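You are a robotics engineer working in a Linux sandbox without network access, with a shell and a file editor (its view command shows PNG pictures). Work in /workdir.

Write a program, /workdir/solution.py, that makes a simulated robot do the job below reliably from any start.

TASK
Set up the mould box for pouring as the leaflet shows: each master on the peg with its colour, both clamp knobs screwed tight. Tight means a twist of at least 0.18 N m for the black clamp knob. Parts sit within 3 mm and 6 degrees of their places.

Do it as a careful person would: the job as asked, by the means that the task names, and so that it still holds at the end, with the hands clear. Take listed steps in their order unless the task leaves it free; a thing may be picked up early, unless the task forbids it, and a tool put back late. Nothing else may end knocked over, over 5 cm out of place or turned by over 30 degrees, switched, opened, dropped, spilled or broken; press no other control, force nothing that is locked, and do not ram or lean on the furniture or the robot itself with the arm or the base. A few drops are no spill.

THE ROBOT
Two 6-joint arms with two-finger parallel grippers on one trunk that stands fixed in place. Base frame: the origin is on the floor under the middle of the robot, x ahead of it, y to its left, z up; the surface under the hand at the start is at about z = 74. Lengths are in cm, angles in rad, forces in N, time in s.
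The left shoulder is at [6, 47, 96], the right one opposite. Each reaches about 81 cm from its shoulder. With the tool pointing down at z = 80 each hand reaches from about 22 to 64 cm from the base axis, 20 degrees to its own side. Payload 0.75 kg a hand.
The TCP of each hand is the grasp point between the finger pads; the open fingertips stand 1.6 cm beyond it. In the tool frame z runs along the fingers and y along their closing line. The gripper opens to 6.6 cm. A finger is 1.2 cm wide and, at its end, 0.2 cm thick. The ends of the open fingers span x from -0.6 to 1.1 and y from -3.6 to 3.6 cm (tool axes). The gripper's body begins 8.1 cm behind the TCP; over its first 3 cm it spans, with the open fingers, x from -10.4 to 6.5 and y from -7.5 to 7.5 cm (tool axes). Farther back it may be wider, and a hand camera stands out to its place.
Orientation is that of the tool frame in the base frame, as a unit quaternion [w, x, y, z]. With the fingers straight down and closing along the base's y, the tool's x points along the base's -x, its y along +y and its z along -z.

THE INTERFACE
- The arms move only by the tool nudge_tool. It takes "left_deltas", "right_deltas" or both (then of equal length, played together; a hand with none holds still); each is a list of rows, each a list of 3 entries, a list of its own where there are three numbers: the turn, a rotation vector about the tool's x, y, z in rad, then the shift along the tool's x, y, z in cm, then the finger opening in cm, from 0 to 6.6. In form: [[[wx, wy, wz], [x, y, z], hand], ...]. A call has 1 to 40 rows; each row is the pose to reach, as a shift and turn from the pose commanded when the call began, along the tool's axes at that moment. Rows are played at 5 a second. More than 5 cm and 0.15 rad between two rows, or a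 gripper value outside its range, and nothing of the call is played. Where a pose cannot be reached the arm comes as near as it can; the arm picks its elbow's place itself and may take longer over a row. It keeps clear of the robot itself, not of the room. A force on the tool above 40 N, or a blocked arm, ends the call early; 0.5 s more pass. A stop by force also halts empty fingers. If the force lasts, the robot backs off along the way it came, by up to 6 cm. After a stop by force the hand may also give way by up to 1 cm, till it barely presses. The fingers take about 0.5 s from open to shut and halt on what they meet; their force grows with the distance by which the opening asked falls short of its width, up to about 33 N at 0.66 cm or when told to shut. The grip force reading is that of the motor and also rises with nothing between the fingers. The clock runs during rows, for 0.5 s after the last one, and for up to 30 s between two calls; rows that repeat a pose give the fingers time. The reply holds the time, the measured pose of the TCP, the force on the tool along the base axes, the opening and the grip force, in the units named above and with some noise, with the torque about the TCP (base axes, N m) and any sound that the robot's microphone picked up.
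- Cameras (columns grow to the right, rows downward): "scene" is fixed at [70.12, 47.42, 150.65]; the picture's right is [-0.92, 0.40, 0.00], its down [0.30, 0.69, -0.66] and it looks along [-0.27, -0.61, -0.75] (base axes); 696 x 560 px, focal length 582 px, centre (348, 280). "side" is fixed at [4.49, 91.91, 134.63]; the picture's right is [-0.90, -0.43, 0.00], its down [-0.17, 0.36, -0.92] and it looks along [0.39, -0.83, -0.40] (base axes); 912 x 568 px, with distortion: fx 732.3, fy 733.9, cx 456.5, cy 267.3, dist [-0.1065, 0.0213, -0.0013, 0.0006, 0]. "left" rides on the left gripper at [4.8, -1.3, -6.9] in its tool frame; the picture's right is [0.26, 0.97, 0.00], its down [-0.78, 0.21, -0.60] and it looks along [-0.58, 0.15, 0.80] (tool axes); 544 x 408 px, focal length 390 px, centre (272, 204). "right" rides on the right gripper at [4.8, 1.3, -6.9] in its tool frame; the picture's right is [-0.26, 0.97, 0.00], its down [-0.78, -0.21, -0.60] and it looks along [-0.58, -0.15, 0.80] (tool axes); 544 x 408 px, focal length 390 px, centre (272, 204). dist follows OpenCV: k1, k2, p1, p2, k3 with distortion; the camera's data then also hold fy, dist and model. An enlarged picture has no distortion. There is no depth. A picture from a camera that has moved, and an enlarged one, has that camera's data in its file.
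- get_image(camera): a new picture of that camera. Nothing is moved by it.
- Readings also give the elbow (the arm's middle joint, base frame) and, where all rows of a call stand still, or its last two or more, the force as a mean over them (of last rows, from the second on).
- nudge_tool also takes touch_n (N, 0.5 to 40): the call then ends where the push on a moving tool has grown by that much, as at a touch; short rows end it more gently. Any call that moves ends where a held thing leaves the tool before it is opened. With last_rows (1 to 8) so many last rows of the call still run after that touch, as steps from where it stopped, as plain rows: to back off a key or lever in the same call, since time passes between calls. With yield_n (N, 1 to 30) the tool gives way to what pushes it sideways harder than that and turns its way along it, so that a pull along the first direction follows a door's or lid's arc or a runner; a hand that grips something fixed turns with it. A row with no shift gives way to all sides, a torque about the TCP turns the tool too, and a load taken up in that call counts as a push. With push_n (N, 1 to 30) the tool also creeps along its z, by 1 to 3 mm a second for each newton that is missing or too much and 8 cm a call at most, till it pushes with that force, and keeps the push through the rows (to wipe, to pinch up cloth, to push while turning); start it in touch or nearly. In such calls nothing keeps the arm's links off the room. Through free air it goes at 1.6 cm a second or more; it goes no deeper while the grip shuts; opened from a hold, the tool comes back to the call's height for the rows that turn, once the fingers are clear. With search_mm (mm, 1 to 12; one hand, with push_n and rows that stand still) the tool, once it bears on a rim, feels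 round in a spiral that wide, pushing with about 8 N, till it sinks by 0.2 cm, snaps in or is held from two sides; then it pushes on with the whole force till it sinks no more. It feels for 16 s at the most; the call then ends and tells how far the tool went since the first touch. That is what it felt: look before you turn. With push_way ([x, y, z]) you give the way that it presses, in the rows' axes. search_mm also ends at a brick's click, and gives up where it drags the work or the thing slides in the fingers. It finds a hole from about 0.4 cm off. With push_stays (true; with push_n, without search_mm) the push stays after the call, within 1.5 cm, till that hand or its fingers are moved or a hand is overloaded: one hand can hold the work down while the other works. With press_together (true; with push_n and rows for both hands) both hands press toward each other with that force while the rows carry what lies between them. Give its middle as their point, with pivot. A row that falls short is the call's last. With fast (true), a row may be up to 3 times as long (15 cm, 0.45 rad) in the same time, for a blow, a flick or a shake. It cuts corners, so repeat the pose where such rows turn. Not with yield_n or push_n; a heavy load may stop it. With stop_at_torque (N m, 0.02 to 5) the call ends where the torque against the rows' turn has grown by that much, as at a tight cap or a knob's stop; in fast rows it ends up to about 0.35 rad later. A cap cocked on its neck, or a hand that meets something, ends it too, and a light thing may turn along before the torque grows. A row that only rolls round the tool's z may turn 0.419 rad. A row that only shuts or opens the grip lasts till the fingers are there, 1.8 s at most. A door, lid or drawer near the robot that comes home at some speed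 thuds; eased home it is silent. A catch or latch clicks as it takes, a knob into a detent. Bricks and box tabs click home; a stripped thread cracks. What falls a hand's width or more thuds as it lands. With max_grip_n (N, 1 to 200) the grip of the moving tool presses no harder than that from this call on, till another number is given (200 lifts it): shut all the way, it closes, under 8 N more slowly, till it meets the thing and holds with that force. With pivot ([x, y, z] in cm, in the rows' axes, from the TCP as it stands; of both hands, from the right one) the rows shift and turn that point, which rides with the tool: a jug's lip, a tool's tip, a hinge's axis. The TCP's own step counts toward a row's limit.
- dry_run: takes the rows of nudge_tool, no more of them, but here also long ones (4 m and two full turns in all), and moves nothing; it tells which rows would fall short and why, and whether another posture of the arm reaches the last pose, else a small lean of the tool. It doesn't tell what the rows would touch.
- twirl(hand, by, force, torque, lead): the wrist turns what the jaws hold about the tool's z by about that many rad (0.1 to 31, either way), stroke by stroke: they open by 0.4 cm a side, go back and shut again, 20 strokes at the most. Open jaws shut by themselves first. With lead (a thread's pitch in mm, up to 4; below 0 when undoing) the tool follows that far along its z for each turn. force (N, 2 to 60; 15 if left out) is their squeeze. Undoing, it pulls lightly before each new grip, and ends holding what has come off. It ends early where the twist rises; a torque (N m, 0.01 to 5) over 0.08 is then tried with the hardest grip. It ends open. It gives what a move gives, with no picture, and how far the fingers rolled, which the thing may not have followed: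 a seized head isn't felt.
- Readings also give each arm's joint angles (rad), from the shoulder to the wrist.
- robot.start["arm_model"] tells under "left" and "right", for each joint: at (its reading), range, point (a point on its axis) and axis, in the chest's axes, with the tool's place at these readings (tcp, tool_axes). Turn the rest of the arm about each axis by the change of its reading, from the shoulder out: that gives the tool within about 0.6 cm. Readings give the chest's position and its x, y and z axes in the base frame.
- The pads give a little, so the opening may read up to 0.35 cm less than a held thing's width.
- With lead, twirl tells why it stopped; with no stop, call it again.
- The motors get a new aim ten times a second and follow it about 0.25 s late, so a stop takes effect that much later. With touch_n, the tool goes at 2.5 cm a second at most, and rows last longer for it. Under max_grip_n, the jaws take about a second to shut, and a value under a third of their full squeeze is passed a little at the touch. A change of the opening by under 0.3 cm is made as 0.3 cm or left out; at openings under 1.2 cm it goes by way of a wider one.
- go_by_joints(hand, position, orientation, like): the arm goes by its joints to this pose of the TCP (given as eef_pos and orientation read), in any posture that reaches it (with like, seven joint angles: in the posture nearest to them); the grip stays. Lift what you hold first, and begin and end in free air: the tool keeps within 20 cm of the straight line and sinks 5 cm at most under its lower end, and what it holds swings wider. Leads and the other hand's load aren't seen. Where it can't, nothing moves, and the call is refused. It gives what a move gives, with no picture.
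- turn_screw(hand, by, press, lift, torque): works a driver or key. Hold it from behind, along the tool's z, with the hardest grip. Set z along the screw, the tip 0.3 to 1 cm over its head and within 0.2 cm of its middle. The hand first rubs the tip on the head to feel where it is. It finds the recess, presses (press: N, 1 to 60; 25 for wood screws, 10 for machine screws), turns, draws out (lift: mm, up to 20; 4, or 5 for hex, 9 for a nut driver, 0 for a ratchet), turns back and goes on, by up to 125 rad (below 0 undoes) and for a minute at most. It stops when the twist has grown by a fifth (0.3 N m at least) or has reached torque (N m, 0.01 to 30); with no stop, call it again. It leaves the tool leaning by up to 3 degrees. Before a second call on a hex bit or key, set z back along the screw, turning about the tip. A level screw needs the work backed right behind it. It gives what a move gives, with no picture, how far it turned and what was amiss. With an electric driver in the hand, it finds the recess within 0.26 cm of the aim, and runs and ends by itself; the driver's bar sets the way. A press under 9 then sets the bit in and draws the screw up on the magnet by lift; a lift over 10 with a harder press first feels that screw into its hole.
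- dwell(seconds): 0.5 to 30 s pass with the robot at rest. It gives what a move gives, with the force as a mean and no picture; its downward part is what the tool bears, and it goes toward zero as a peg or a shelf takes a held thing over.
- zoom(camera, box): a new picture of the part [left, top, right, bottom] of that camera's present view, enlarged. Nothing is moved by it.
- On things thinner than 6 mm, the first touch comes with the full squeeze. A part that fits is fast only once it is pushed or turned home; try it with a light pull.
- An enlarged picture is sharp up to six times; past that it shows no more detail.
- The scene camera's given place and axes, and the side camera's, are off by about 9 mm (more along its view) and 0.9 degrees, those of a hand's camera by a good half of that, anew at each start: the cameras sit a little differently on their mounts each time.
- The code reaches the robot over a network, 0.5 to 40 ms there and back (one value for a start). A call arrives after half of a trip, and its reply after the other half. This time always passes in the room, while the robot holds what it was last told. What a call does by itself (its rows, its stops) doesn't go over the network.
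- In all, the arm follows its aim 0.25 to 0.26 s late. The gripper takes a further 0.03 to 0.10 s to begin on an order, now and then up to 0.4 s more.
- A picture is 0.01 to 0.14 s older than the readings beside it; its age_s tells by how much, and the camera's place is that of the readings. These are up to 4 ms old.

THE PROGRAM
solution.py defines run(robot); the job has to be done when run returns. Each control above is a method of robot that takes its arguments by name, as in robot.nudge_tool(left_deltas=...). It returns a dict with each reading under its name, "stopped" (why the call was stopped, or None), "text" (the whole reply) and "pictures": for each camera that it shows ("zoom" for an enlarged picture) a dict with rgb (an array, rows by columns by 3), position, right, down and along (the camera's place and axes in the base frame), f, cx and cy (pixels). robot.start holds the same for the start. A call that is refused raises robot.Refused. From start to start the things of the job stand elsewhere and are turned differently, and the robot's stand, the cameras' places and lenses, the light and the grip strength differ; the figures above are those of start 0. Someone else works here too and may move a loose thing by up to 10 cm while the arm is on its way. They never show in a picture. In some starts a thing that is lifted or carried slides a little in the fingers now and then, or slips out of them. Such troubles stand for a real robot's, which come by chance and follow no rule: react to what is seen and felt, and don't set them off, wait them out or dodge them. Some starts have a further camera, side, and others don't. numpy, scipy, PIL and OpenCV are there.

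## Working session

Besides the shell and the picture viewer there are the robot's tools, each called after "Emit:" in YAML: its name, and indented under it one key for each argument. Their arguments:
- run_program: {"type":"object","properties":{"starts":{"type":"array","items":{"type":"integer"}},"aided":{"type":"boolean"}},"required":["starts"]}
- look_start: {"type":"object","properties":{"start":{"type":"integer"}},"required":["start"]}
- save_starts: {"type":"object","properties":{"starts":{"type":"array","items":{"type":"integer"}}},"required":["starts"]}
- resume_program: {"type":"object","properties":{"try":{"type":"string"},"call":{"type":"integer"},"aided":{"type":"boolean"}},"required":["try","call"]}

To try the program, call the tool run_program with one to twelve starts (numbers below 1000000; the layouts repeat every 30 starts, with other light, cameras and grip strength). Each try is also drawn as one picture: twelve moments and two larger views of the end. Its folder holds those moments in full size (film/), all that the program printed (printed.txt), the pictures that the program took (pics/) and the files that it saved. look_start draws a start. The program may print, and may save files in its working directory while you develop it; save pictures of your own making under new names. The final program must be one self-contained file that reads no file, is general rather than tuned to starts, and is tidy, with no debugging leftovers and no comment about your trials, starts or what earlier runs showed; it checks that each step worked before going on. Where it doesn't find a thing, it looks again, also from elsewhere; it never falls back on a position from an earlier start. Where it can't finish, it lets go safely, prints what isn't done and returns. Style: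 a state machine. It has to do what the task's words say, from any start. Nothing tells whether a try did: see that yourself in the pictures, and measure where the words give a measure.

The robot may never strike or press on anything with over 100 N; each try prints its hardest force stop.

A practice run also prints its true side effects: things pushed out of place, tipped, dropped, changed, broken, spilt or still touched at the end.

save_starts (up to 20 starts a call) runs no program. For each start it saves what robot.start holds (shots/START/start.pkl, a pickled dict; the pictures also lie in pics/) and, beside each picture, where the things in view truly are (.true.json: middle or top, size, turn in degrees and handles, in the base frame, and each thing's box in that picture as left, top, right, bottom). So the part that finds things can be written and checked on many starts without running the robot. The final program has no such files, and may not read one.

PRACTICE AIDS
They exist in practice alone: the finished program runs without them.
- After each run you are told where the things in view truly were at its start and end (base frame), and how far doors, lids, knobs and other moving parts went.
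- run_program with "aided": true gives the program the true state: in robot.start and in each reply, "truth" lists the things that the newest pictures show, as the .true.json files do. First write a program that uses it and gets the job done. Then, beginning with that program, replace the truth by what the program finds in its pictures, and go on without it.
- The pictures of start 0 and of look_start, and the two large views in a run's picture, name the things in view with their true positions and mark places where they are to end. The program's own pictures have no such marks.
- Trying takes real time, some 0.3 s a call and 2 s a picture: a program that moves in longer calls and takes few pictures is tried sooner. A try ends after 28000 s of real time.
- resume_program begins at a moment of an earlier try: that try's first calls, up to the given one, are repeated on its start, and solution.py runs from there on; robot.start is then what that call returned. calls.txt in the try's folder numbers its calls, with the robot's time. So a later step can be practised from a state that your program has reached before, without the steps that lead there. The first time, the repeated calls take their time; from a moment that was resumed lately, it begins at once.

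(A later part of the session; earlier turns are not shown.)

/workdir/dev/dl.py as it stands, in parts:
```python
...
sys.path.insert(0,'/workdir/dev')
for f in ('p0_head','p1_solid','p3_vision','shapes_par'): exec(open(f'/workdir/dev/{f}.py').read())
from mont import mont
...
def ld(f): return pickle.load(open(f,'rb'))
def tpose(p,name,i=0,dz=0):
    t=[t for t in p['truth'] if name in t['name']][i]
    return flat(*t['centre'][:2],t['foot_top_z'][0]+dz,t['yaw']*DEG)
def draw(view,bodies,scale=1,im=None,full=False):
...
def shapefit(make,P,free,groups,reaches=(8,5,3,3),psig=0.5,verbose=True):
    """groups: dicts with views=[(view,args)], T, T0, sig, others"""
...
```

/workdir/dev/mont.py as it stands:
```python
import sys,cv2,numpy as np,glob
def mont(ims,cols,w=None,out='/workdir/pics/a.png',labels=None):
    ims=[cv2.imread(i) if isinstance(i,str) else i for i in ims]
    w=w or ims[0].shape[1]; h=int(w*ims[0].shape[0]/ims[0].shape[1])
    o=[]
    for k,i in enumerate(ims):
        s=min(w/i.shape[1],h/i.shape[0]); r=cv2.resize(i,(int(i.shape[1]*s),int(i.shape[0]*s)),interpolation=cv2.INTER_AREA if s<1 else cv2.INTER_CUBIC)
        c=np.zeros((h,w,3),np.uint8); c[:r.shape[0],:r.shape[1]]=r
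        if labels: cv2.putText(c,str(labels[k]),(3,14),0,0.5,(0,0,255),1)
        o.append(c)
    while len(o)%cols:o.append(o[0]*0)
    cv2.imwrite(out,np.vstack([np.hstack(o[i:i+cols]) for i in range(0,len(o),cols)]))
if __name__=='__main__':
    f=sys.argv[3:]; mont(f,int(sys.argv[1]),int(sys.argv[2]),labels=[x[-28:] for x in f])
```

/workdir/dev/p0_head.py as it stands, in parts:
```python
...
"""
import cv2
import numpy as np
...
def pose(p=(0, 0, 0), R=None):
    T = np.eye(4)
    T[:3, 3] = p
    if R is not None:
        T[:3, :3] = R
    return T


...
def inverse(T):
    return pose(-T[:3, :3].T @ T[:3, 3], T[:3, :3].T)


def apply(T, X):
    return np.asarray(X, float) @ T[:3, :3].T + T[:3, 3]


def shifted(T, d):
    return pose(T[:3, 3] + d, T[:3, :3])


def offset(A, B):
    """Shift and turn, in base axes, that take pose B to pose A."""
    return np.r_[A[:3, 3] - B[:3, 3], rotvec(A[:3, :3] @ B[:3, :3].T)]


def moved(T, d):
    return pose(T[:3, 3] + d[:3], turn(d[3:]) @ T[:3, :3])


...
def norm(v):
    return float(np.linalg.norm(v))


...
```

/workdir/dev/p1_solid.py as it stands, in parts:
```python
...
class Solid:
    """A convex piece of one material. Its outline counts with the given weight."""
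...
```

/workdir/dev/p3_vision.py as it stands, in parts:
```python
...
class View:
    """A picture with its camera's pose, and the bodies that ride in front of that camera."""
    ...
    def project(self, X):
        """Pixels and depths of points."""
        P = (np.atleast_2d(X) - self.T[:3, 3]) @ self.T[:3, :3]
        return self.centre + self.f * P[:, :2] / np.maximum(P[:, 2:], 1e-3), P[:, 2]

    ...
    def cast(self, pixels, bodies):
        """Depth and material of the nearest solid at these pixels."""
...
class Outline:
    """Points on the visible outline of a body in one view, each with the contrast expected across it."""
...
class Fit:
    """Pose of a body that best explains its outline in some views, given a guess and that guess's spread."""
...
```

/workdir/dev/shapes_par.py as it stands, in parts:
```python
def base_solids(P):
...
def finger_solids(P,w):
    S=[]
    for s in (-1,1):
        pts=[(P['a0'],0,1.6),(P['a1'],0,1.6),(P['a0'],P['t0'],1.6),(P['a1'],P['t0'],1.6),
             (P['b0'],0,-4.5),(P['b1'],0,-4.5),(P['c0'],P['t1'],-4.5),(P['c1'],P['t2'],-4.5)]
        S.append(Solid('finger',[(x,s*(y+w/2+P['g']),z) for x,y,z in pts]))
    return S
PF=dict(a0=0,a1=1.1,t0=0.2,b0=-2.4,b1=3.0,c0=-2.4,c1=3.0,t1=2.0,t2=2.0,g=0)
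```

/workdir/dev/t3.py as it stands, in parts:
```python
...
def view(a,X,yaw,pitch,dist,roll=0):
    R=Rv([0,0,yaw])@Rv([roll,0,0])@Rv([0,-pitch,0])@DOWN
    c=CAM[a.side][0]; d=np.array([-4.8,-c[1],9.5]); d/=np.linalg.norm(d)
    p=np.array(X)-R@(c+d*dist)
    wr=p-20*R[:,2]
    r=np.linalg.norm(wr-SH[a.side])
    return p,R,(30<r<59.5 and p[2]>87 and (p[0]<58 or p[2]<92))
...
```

View /workdir/pics/a.png

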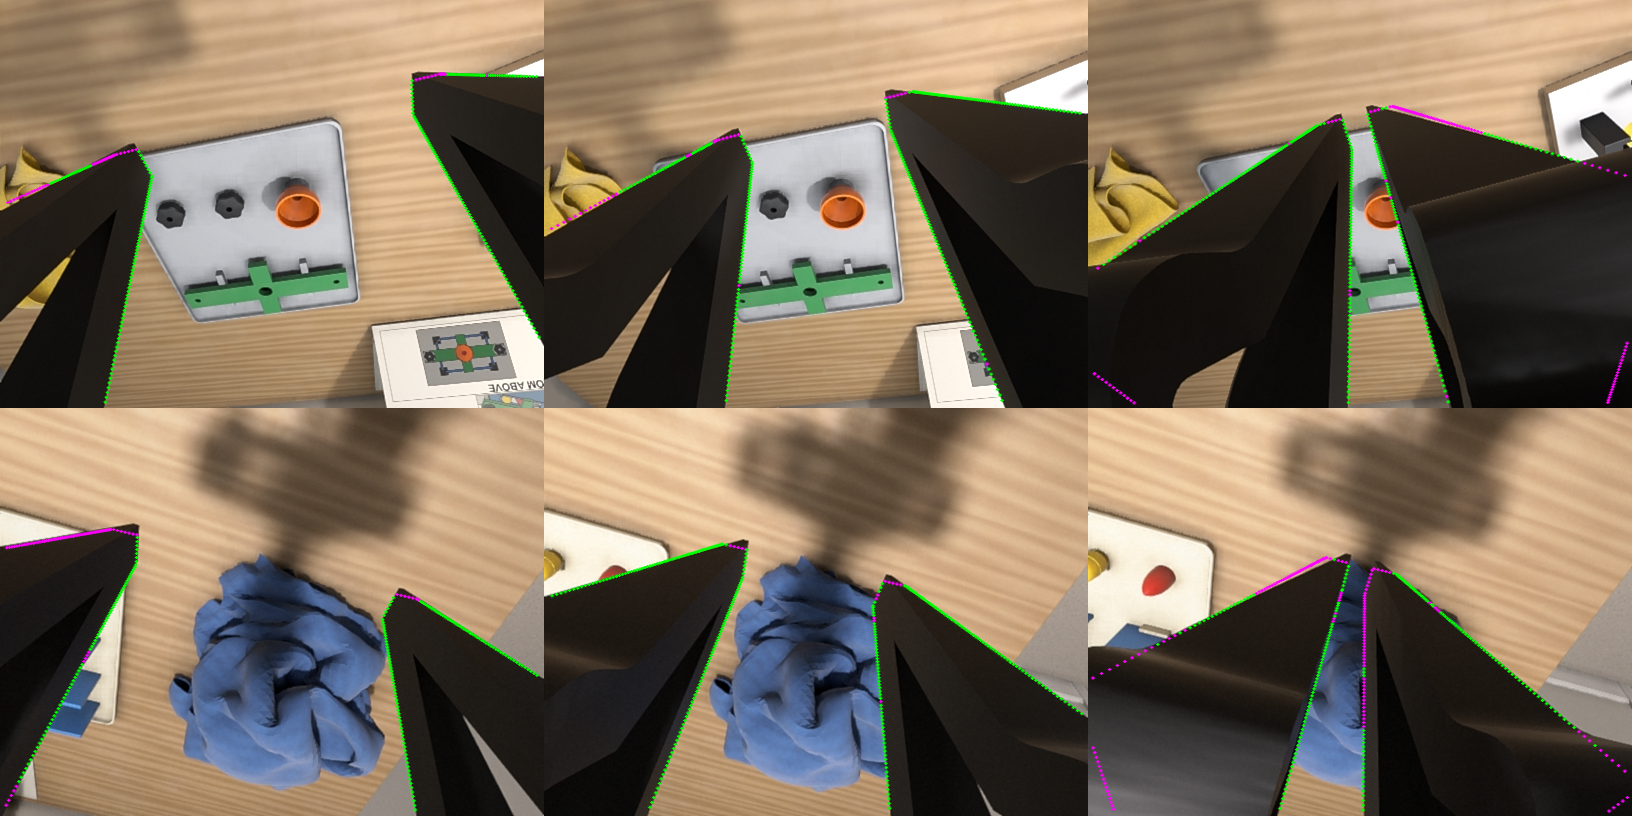

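```bash
cd /workdir; cat > dev/f2.py <<'E'
exec(open('/workdir/dev/dl.py').read())
groups=[]
T0s=[[.57,.08,-.08],[-.53,-.06,-.04],[-.52,.22,.34],[-.44,.21,.93],[.72,-.11,-1.18],[-.42,-.31,.25]]
for s in (2,6,10):
  for c in 'rl':
    vs=[]
    for w in (6.6,5.5,4.5,3.5,2.5,1.5,0.6):
        p=ld(f'/workdir/runs/007_start{s}/f{c}{w}.pkl'); v=View(p); v.T=inverse(pose(p['tp'],p['tR']))@v.given; 
        if not vs: T00=v.T; print(T00[:3,3], v.T[:3,:3].round(4).tolist())
        v.T=pose([4.8,1.3 if c=='r' else -1.3,-6.9],T00[:3,:3])
        vs.append((v,(p['w'],)))
    groups.append(dict(views=vs,T=pose(T0s[len(groups)]),T0=np.eye(4),sig=[.3,.3,.3,.01,.01,.01]))
PF.update(a0=-.25,a1=.75,b0=-2.36,b1=2.7,c0=-2.2,c1=2.7,t1=2.3,t2=2.3)
P=shapefit(finger_solids,PF,['a0','a1','b0','b1','c1','t2'],groups,reaches=(20,15,8))
P=shapefit(finger_solids,P,['a0','a1','b0','b1','c1','t2','g','t0'],groups,reaches=(6,4,3))
for g in groups: print(offset(g['T'],g['T0'])*[1,1,1,57,57,57])
mont([draw(g['views'][k][0],[(finger_solids(P,*g['views'][k][1]),g['T'])]) for g in groups[4:] for k in (0,3,6)],3,544)
E
python3 dev/f2.py
```

```text
[ 4.82  1.17 -7.  ] [[-0.2547, -0.7766, -0.5762], [0.967, -0.2037, -0.1529], [0.0013, -0.5961, 0.8029]]
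[ 4.77 -1.28 -6.92] [[0.2563, -0.7753, -0.5773], [0.9666, 0.2055, 0.1531], [-0.0001, -0.5973, 0.802]]
[ 4.84  1.26 -6.97] [[-0.2546, -0.7762, -0.5768], [0.967, -0.2046, -0.1516], [-0.0003, -0.5964, 0.8027]]
[ 4.76 -1.3  -6.95] [[0.2588, -0.7753, -0.5761], [0.9659, 0.2081, 0.1539], [0.0006, -0.5963, 0.8028]]
[ 4.85  1.27 -6.97] [[-0.2577, -0.7762, -0.5754], [0.9662, -0.2085, -0.1515], [-0.0024, -0.595, 0.8037]]
[ 4.77 -1.32 -6.92] [[0.256, -0.7758, -0.5767], [0.9667, 0.205, 0.1534], [-0.0008, -0.5967, 0.8024]]
reach 20 support 0.595 rms 0.572
reach 15 support 0.673 rms 0.584
reach 8 support 0.650 rms 0.482
a0=-0.185(±0.07), a1=0.808(±0.06), b0=-0.934(±0.07), b1=0.137(±0.10), c1=2.103(±0.07), t2=2.728
reach 6 support 0.666 rms 0.464
reach 4 support 0.651 rms 0.448
reach 3 support 0.647 rms 0.440
a0=-0.448(±0.06), a1=0.641(±0.06), b0=-1.129(±0.06), b1=0.243(±0.09), c1=1.908(±0.06), t2=2.643, g=0.065, t0=0.051
[0.62 0.22 0.22 0.3  0.57 0.09]
[-0.39 -0.05  0.16 -1.16  0.1  -0.32]
[-0.47  0.27  0.54  0.45 -0.06 -0.01]
[-0.32  0.2   1.1  -0.32  0.03 -0.28]
[ 0.72 -0.04 -0.89  0.32 -0.    0.28]
[-0.31 -0.3   0.48 -0.41 -0.26 -0.04]
```

View /workdir/pics/a.png

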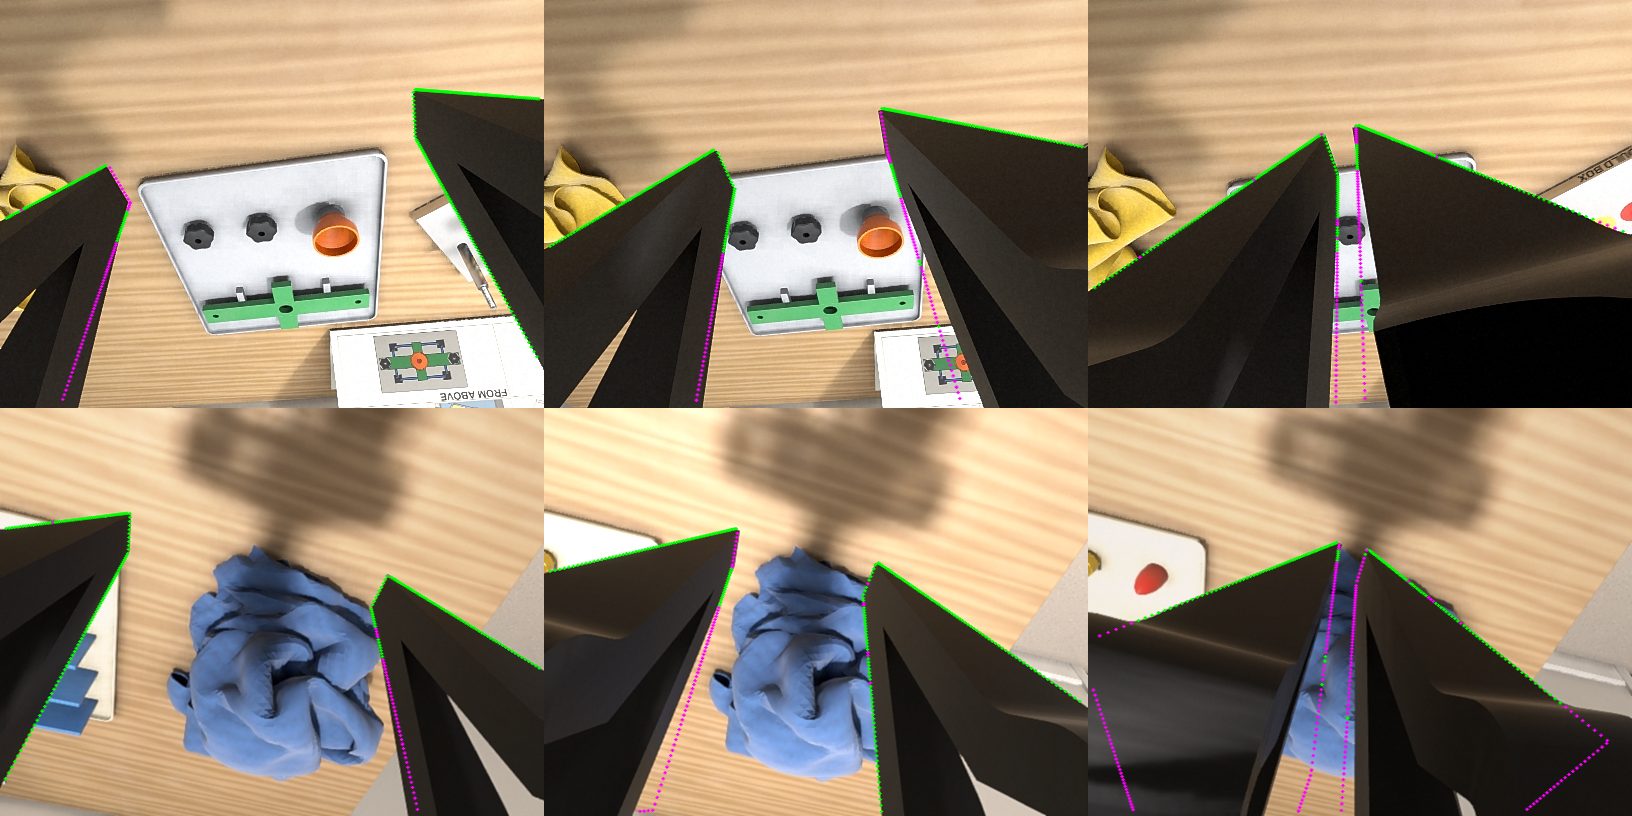

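```bash
cd /workdir; python3 - <<'E'
s=open('dev/shapes_par.py').read()
s=s.replace("(P['b0'],0,-4.5),(P['b1'],0,-4.5)","(P['b0'],P['i0'],-4.5),(P['b1'],P['i1'],-4.5)")
s=s.replace("PF=dict(a0=0,a1=1.1,t0=0.2,b0=-2.4,b1=3.0,c0=-2.4,c1=3.0,t1=2.0,t2=2.0,g=0)","PF=dict(a0=-.3,a1=.8,t0=0.15,b0=-2.4,b1=2.7,c0=-2.2,c1=2.1,t1=2.5,t2=2.6,g=0,i0=.6,i1=.6)")
open('dev/shapes_par.py','w').write(s)
s=open('dev/f2.py').read()
s=s.replace("PF.update(a0=-.25,a1=.75,b0=-2.36,b1=2.7,c0=-2.2,c1=2.7,t1=2.3,t2=2.3)\n","").replace("['a0','a1','b0','b1','c1','t2']","['a0','a1','b0','c1','t2','i0']").replace("'g','t0']","'g','t0','i0','i1']").replace("reaches=(20,15,8)","reaches=(12,8,6)")
open('dev/f2.py','w').write(s)
E
python3 dev/f2.py | tail -14
```

```text
reach 12 support 0.889 rms 0.337
reach 8 support 0.914 rms 0.302
reach 6 support 0.919 rms 0.275
a0=-0.048(±0.02), a1=0.953(±0.02), b0=-2.258, c1=2.125, t2=2.907, i0=0.609
reach 6 support 0.921 rms 0.262
reach 4 support 0.920 rms 0.260
reach 3 support 0.920 rms 0.259
a0=-0.255(±0.10), a1=0.735(±0.10), b0=-2.490(±0.11), b1=2.430(±0.11), c1=1.912(±0.11), t2=2.904, g=-0.004, t0=0.177, i0=0.617, i1=0.626
[0.59 0.22 0.01 0.12 0.24 0.03]
[-0.44 -0.04 -0.01 -0.88  0.   -0.13]
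[-0.52  0.25  0.39  0.21 -0.17 -0.18]
[-0.37  0.22  0.92 -0.07 -0.2  -0.1 ]
[ 0.68 -0.05 -1.08 -0.   -0.27  0.13]
[-0.35 -0.29  0.29 -0.15 -0.42  0.1 ]
```

View /workdir/pics/a.png

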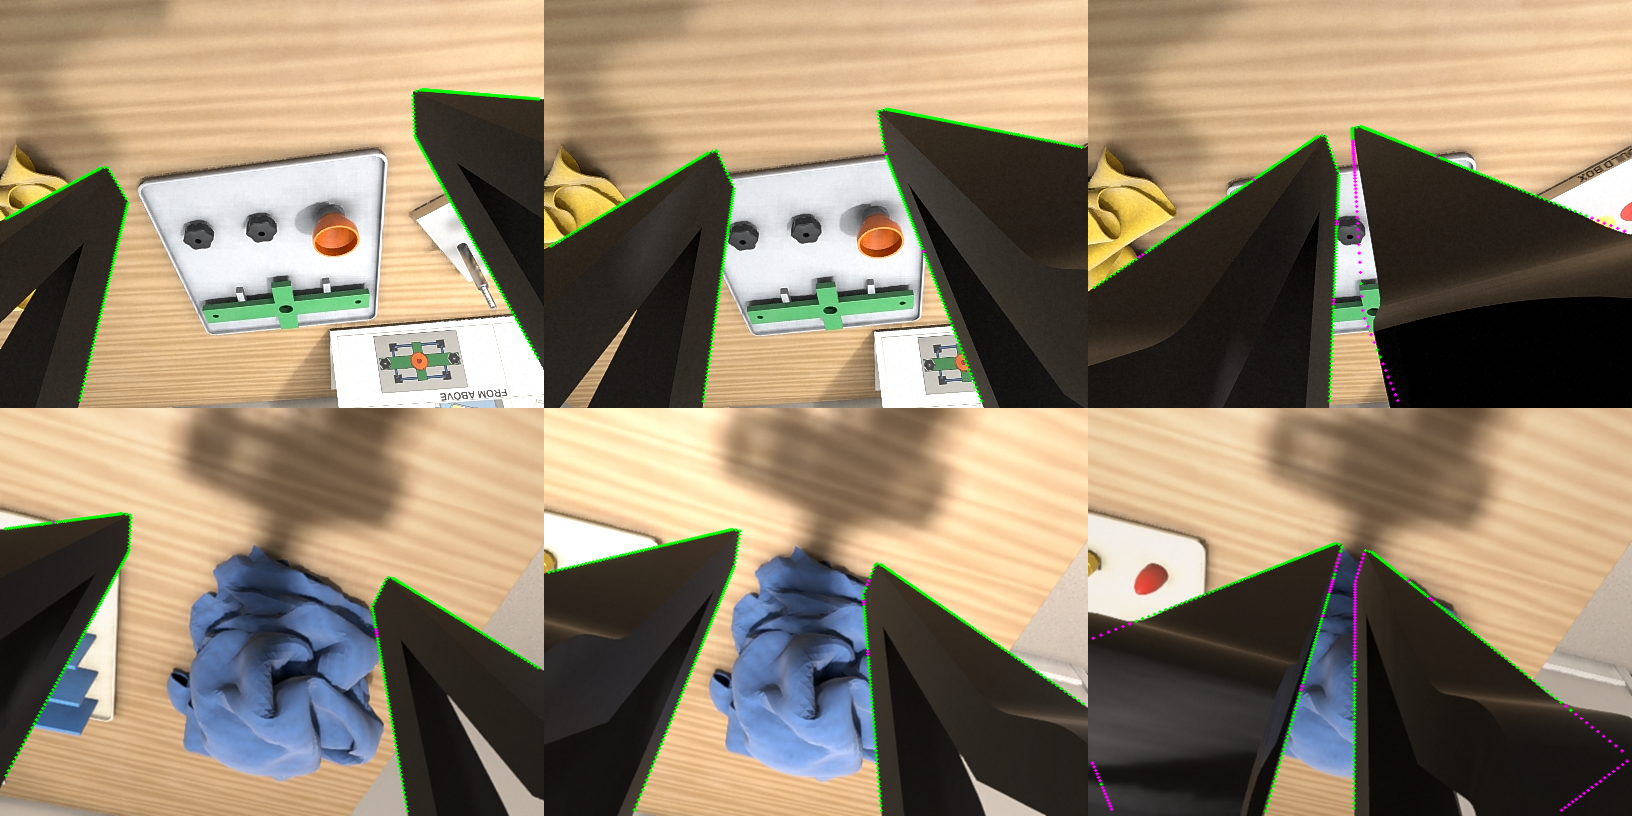

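```bash
cd /workdir; cat >> dev/p3_vision.py <<'E'
def sweep(view, solids, guess, radius, yaws=(0.0,), count=3):
    """The best few poses on a level grid round the guess, by the contrast along the outline."""
    level = np.log(cv2.GaussianBlur(view.rgb, (0, 0), 1.2) + 12)
    coarse = np.mgrid[0:view.size[1]:4, 0:view.size[0]:4][::-1].transpose(1, 2, 0)
    hidden = view.cast(coarse.reshape(-1, 2) + 1.5, view.fixed)[1].reshape(coarse.shape[:2]) != NOTHING
    hidden = cv2.resize(cv2.dilate(hidden.astype(np.uint8), np.ones((3, 3))), tuple(view.size)) > 0
    level[hidden] = np.nan
    bare = copy.copy(view)
    bare.fixed = []
    pixel_size = max(view.project(guess[:3, 3])[1][0], 5) / view.f
    step = max(4 * pixel_size, radius / 25)
    gap = step / pixel_size
    axis = np.arange(-int(radius / step) - 1, int(radius / step) + 2) * step
    grid = np.array([(x, y, 0) for x in axis for y in axis if np.hypot(x, y) <= radius + step])
    found = []
    for yaw in yaws:
        T = moved(guess, np.array([0, 0, 0, 0, 0, yaw]))
        outline = Outline(bare, solids, T, margin=-2000)
        pick = np.arange(0, len(outline.points), len(outline.points) // 150 + 1)
        if len(pick) < 8:
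            continue
        X = apply(T, outline.points[pick])[None] + grid[:, None]
        pixels = view.project(X.reshape(-1, 3))[0].reshape(len(grid), -1, 2)
        inner, outer = (cv2.remap(level, (pixels + k * outline.normal[pick]).astype(np.float32), None, cv2.INTER_NEAREST,
                                  borderValue=(np.nan,) * 3) for k in (-gap, gap))
        drop = np.clip(((inner - outer) * outline.mix[pick]).sum(2) / 0.7, -0.5, 1)
        score = np.nan_to_num(drop, nan=0.15) @ outline.weight[pick] / outline.weight[pick].sum()
        found += [(score[i], yaw, grid[i], shifted(T, grid[i])) for i in np.argsort(-score)[:60]]
    best = []
    for entry in sorted(found, key=lambda e: -e[0]):
        if len(best) < count and all(norm(entry[2] - b[2]) > 3 * step or abs(entry[1] - b[1]) > 0.3 for b in best):
            best.append(entry)
    return [entry[3] for entry in best]


E
sed -i 's/^import cv2$/import copy\n\nimport cv2/' dev/p0_head.py
cat > dev/p2_fingers.py <<'E'
def finger_solids(opening):
    """Both fingers in the tool frame."""
    blade = [(-0.255, 0, 1.6), (0.735, 0, 1.6), (-0.255, 0.177, 1.6), (0.735, 0.177, 1.6),
             (-2.49, 0.62, -4.5), (2.43, 0.62, -4.5), (-2.2, 2.5, -4.5), (1.912, 2.904, -4.5)]
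    root = [(x, y, z) for x, z in ((-2.0, -3.3), (1.9, -3.3), (-2.9, -6.5), (2.9, -4.6), (2.9, -6.5)) for y in (0.85, 2.9)]
    return [Solid('finger', [(x, side * (y + opening / 2), z) for x, y, z in points], weight)
            for side in (-1, 1) for points, weight in ((blade, 1.0), (root, 0.0))]


def nominal_mount(side):
    """The hand camera's pose in the tool frame, as built."""
    s = 1 if side == 'left' else -1
    axes = np.array([[0.2563 * s, -0.7757, -0.5767], [0.9666, 0.2057 * s, 0.1529 * s], [0, -0.5966, 0.8025]])
    return pose((4.8, -1.29 * s, -6.95), Rotation.from_matrix(axes).as_matrix())


E
sed -i "s/'p1_solid','p3_vision'/'p1_solid','p3_vision'/; s/'shapes_par')/'shapes_par','p2_fingers')/" dev/dl.py
cat >> dev/dl.py <<'E'
def mount_of(run,c):
    side={'r':'right','l':'left'}[c]; N=nominal_mount(side)
    p=ld(f'{run}/f{c}6.6.pkl'); v=View(p,N); S=finger_solids(p['w'])
    F=Fit([v],S,np.eye(4),[.6,.6,.6,.008,.008,.008],reaches=(45,25,12,6,3))
    return inverse(F.T)@N,F
def handview(p,M):
    v=View(p); tool=v.given@inverse(nominal_mount(p['cam'])); v.tool=tool; v.T=tool@M; v.fixed=[(finger_solids(p['w']),tool)]; return v
E
cat > dev/f3.py <<'E'
exec(open('/workdir/dev/dl.py').read())
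P0.update(h=4.3)
S=base_solids(P0); groups=[]; 
for s in (2,6,10):
    run=f'/workdir/runs/007_start{s}'
    for c in 'lr':
        M,F=mount_of(run,c); print(s,c,F.support,offset(F.T,np.eye(4))*[1,1,1,57,57,57])
    for k in range(45):
        p=ld(f'{run}/r{k:02d}.pkl'); v=handview(p,M); T0=tpose(p,'base',dz=1.2)
        Fs=[Fit([v],S,T,[2,2,2,.1,.1,.1],reaches=(20,10,5,3)) for T in sweep(v,S,T0,5,(-.1,0,.1),2)]
        F=max(Fs,key=lambda f:f.support)
        if F.support>.55 and F.count>200: groups.append(dict(views=[(v,())],T=F.T,T0=T0,sig=[3,3,3,.2,.2,.2],id=(s,k),q=p['q'],tool=v.tool))
        else: print('bad',s,k,F.support,F.count)
for f in sorted(glob.glob('/workdir/runs/006_*/s*_base.pkl')):
    p=ld(f); v=View(p); T0=tpose(p,'base',dz=1.2)
    F=Fit([v],S,T0,[2,2,2,.03,.03,.03],reaches=(90,50,25,12,6,3))
    if F.support>.5: groups.append(dict(views=[(v,())],T=F.T,T0=T0,sig=[3,3,3,.2,.2,.2],id=None))
P=shapefit(base_solids,P0,['ly','h','x0','x1','y0','y1','xa','ya','xb','yb','xd','yd','px','dr'],groups,reaches=(6,4,3,3))
pickle.dump((P,[(g['id'],g['T'],g['T0'],g['q'],g['tool']) for g in groups if g['id']]),open('/workdir/dev/basefits.pkl','wb'))
S=base_solids(P)
mont([draw(g['views'][0][0],[(S,g['T'])],2) for g in groups[3::40]],2,900)
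E
time python3 dev/f3.py
```

```text
2 l 0.982078853046595 [-0.43 -0.02 -0.05 -0.65  0.06  0.02]
2 r 0.996551724137931 [ 0.58  0.2  -0.04 -0.04  0.26  0.07]
6 l 0.989010989010989 [-0.37  0.22  0.88 -0.06 -0.15  0.08]
6 r 0.9401993355481728 [-0.03 -0.08 -0.92 -0.73 -0.06 -2.77]
10 l 0.9285714285714286 [ 0.14  0.04 -1.02  0.81 -0.23  2.6 ]
10 r 1.0 [ 0.67 -0.08 -1.12  0.08 -0.23  0.  ]
reach 6 support 0.952 rms 0.315
reach 4 support 0.970 rms 0.280
reach 3 support 0.967 rms 0.273
reach 3 support 0.967 rms 0.272
ly=6.584, h=4.404, x0=4.957, x1=6.820, y0=2.743, y1=4.608, xa=5.724, ya=3.509, xb=6.351, yb=4.140, xd=5.556, yd=3.343, px=3.423, dr=1.438
real	1m0.015s
user	1m16.575s
sys	0m2.792s
```

View /workdir/pics/a.png

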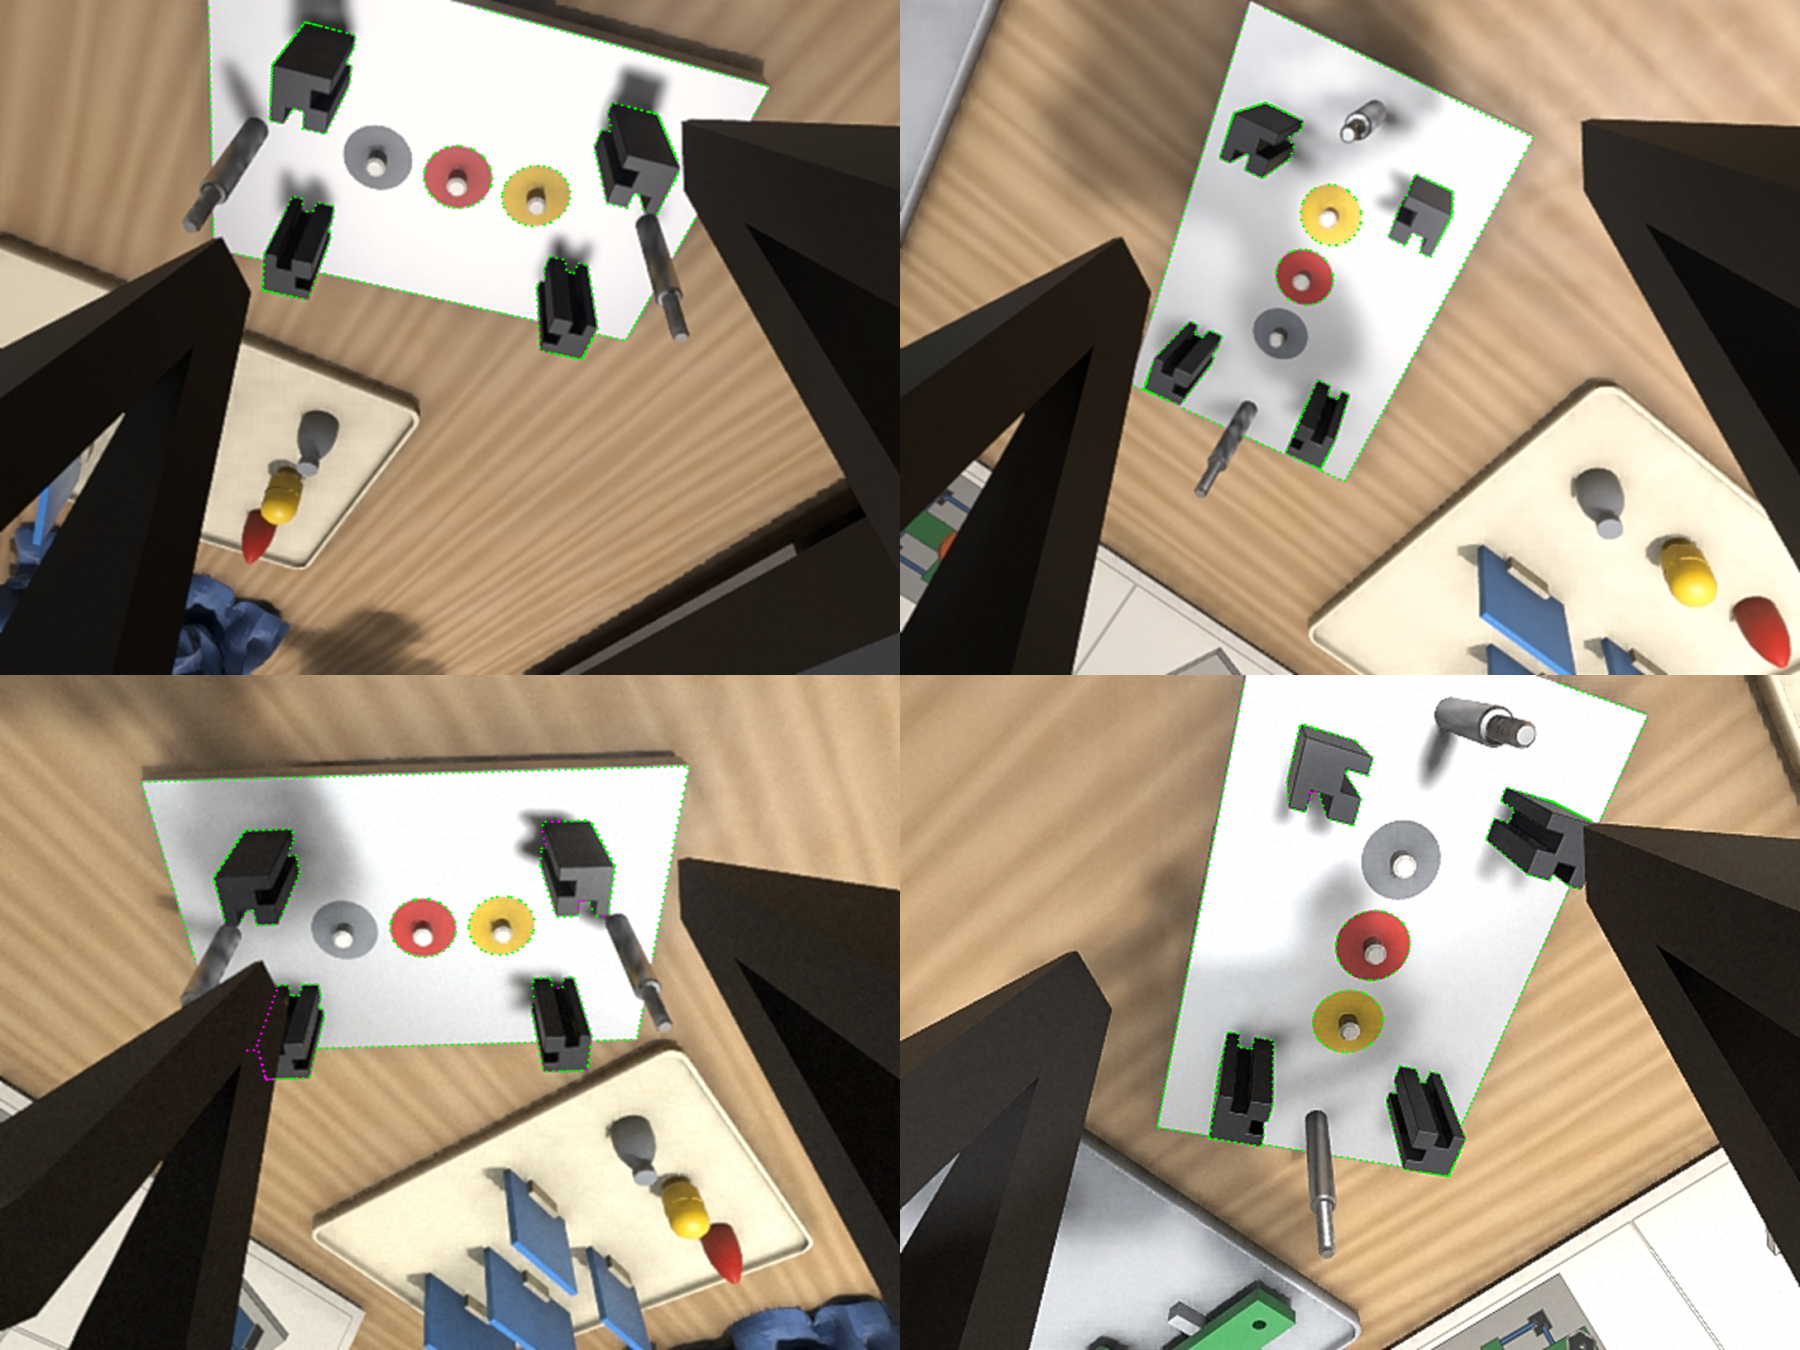

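```bash
cd /workdir; ls; ls dev runs; cat dev/p0_head.py dev/p1_solid.py dev/p2_fingers.py
```

```text
all_truth.txt
dev
lib0.py
pics
runs
shots
solution.py
start0
dev:
basefits.pkl
common.py
dl.py
f1.py
f2.py
f3.py
meas0.py
mont.py
p0_head.py
p1_solid.py
p2_fingers.py
p3_vision.py
shapes_par.py
t1.py
t2.py
t3.py
t4.py

runs:
003_start4
004_start2
005_start2
006_start0
006_start1
006_start17
006_start2
006_start20
006_start3
006_start5
006_start8
007_start10
007_start2
007_start6
008_start17
"""Sets up the mould box: masters, long walls, short walls, clamp cross, knobs, pouring cup.

Lengths are in cm, angles in rad, forces in N. Poses are 4 x 4 matrices in the robot's base frame.
"""
import copy

import cv2
import numpy as np
from scipy.optimize import least_squares
from scipy.spatial import ConvexHull
from scipy.spatial.transform import Rotation

DEG = np.pi / 180
UP = np.array([0.0, 0.0, 1.0])


# ---------------------------------------------------------------- poses

def turn(vector):
    return cv2.Rodrigues(np.asarray(vector, float))[0]


def rotvec(R):
    return Rotation.from_matrix(R).as_rotvec()


def pose(p=(0, 0, 0), R=None):
    T = np.eye(4)
    T[:3, 3] = p
    if R is not None:
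        T[:3, :3] = R
    return T


def flat(x, y, z, yaw=0.0):
    return pose((x, y, z), turn(yaw * UP))


def inverse(T):
    return pose(-T[:3, :3].T @ T[:3, 3], T[:3, :3].T)


def apply(T, X):
    return np.asarray(X, float) @ T[:3, :3].T + T[:3, 3]


def shifted(T, d):
    return pose(T[:3, 3] + d, T[:3, :3])


def offset(A, B):
    """Shift and turn, in base axes, that take pose B to pose A."""
    return np.r_[A[:3, 3] - B[:3, 3], rotvec(A[:3, :3] @ B[:3, :3].T)]


def moved(T, d):
    return pose(T[:3, 3] + d[:3], turn(d[3:]) @ T[:3, :3])


def yaw_of(T):
    return np.arctan2(T[1, 0], T[0, 0])


def tilt_of(T):
    return np.arccos(np.clip(T[2, 2], -1, 1))


def wrap(angle, period=2 * np.pi):
    return (angle + period / 2) % period - period / 2


def norm(v):
    return float(np.linalg.norm(v))


def unit(v):
    return np.asarray(v, float) / (np.linalg.norm(v, axis=-1, keepdims=True) + 1e-12)


# ---------------------------------------------------------------- shapes

# Each material is told from its surroundings by a mix of log R, G, B that rises by about 1 on it.
# Where two materials meet, the one listed first gives the contrast.
CONTRAST = {
    'red': (1.2, -1.2, 0.0),
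    'blue': (-1.6, 0.0, 1.6),
    'green': (-1.6, 3.2, -1.6),
    'orange': (1.1, -0.3, -0.8),
    'yellow': (0.0, 1.3, -1.3),
    'black': (-0.5, -0.5, -0.5),
    'finger': (-0.4, -0.4, -0.4),
    'grey': (-1.8, -0.8, 0.0),
    'plate': (-3.2, 0.0, 3.2),
    'steel': (0.0, 0.0, 0.0),
}
MATERIALS = list(CONTRAST)
MIX = np.array(list(CONTRAST.values()), np.float32)
NOTHING = len(MATERIALS)


class Solid:
    """A convex piece of one material. Its outline counts with the given weight."""

    def __init__(self, material, points, weight=1.0):
        self.material = MATERIALS.index(material)
        self.weight = weight
        self.points = np.asarray(points, float)
        hull = ConvexHull(self.points)
        faces = hull.equations
        i, j = np.nonzero(np.arange(len(faces))[:, None] < hull.neighbors)
        k = hull.neighbors[i, j]
        sharp = (faces[i, :3] * faces[k, :3]).sum(1) < 1 - 1e-8
        i, j, k = i[sharp], j[sharp], k[sharp]
        self.ends = self.points[hull.simplices[i, (j + 1) % 3]], self.points[hull.simplices[i, (j + 2) % 3]]
        self.sides = faces[i], faces[k]
        self.planes = np.unique(faces.round(5), axis=0)

    def distance(self, origin, rays):
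        """How far along each ray the solid begins; infinite where the ray misses it."""
        height = self.planes[:, :3] @ origin + self.planes[:, 3]
        slope = rays @ self.planes[:, :3].T
        t = -height / np.where(np.abs(slope) < 1e-12, 1e-12, slope)
        enter = np.where(slope < 0, t, 0).max(1)
        leave = np.where(slope >= 0, t, np.inf).min(1)
        return np.where(enter < leave, enter, np.inf)


def block(material, xs, ys, zs, weight=1.0):
    return Solid(material, [(x, y, z) for x in xs for y in ys for z in zs], weight)


def lathe(material, profile, x=0.0, y=0.0, weight=1.0, facets=32):
    angles = np.arange(facets) * 2 * np.pi / facets
    return Solid(material, [(x + r * np.cos(a), y + r * np.sin(a), z) for r, z in profile for a in angles], weight)


def finger_solids(opening):
    """Both fingers in the tool frame."""
    blade = [(-0.255, 0, 1.6), (0.735, 0, 1.6), (-0.255, 0.177, 1.6), (0.735, 0.177, 1.6),
             (-2.49, 0.62, -4.5), (2.43, 0.62, -4.5), (-2.2, 2.5, -4.5), (1.912, 2.904, -4.5)]
    root = [(x, y, z) for x, z in ((-2.0, -3.3), (1.9, -3.3), (-2.9, -6.5), (2.9, -4.6), (2.9, -6.5)) for y in (0.85, 2.9)]
    return [Solid('finger', [(x, side * (y + opening / 2), z) for x, y, z in points], weight)
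            for side in (-1, 1) for points, weight in ((blade, 1.0), (root, 0.0))]


def nominal_mount(side):
    """The hand camera's pose in the tool frame, as built."""
    s = 1 if side == 'left' else -1
    axes = np.array([[0.2563 * s, -0.7757, -0.5767], [0.9666, 0.2057 * s, 0.1529 * s], [0, -0.5966, 0.8025]])
    return pose((4.8, -1.29 * s, -6.95), Rotation.from_matrix(axes).as_matrix())
```

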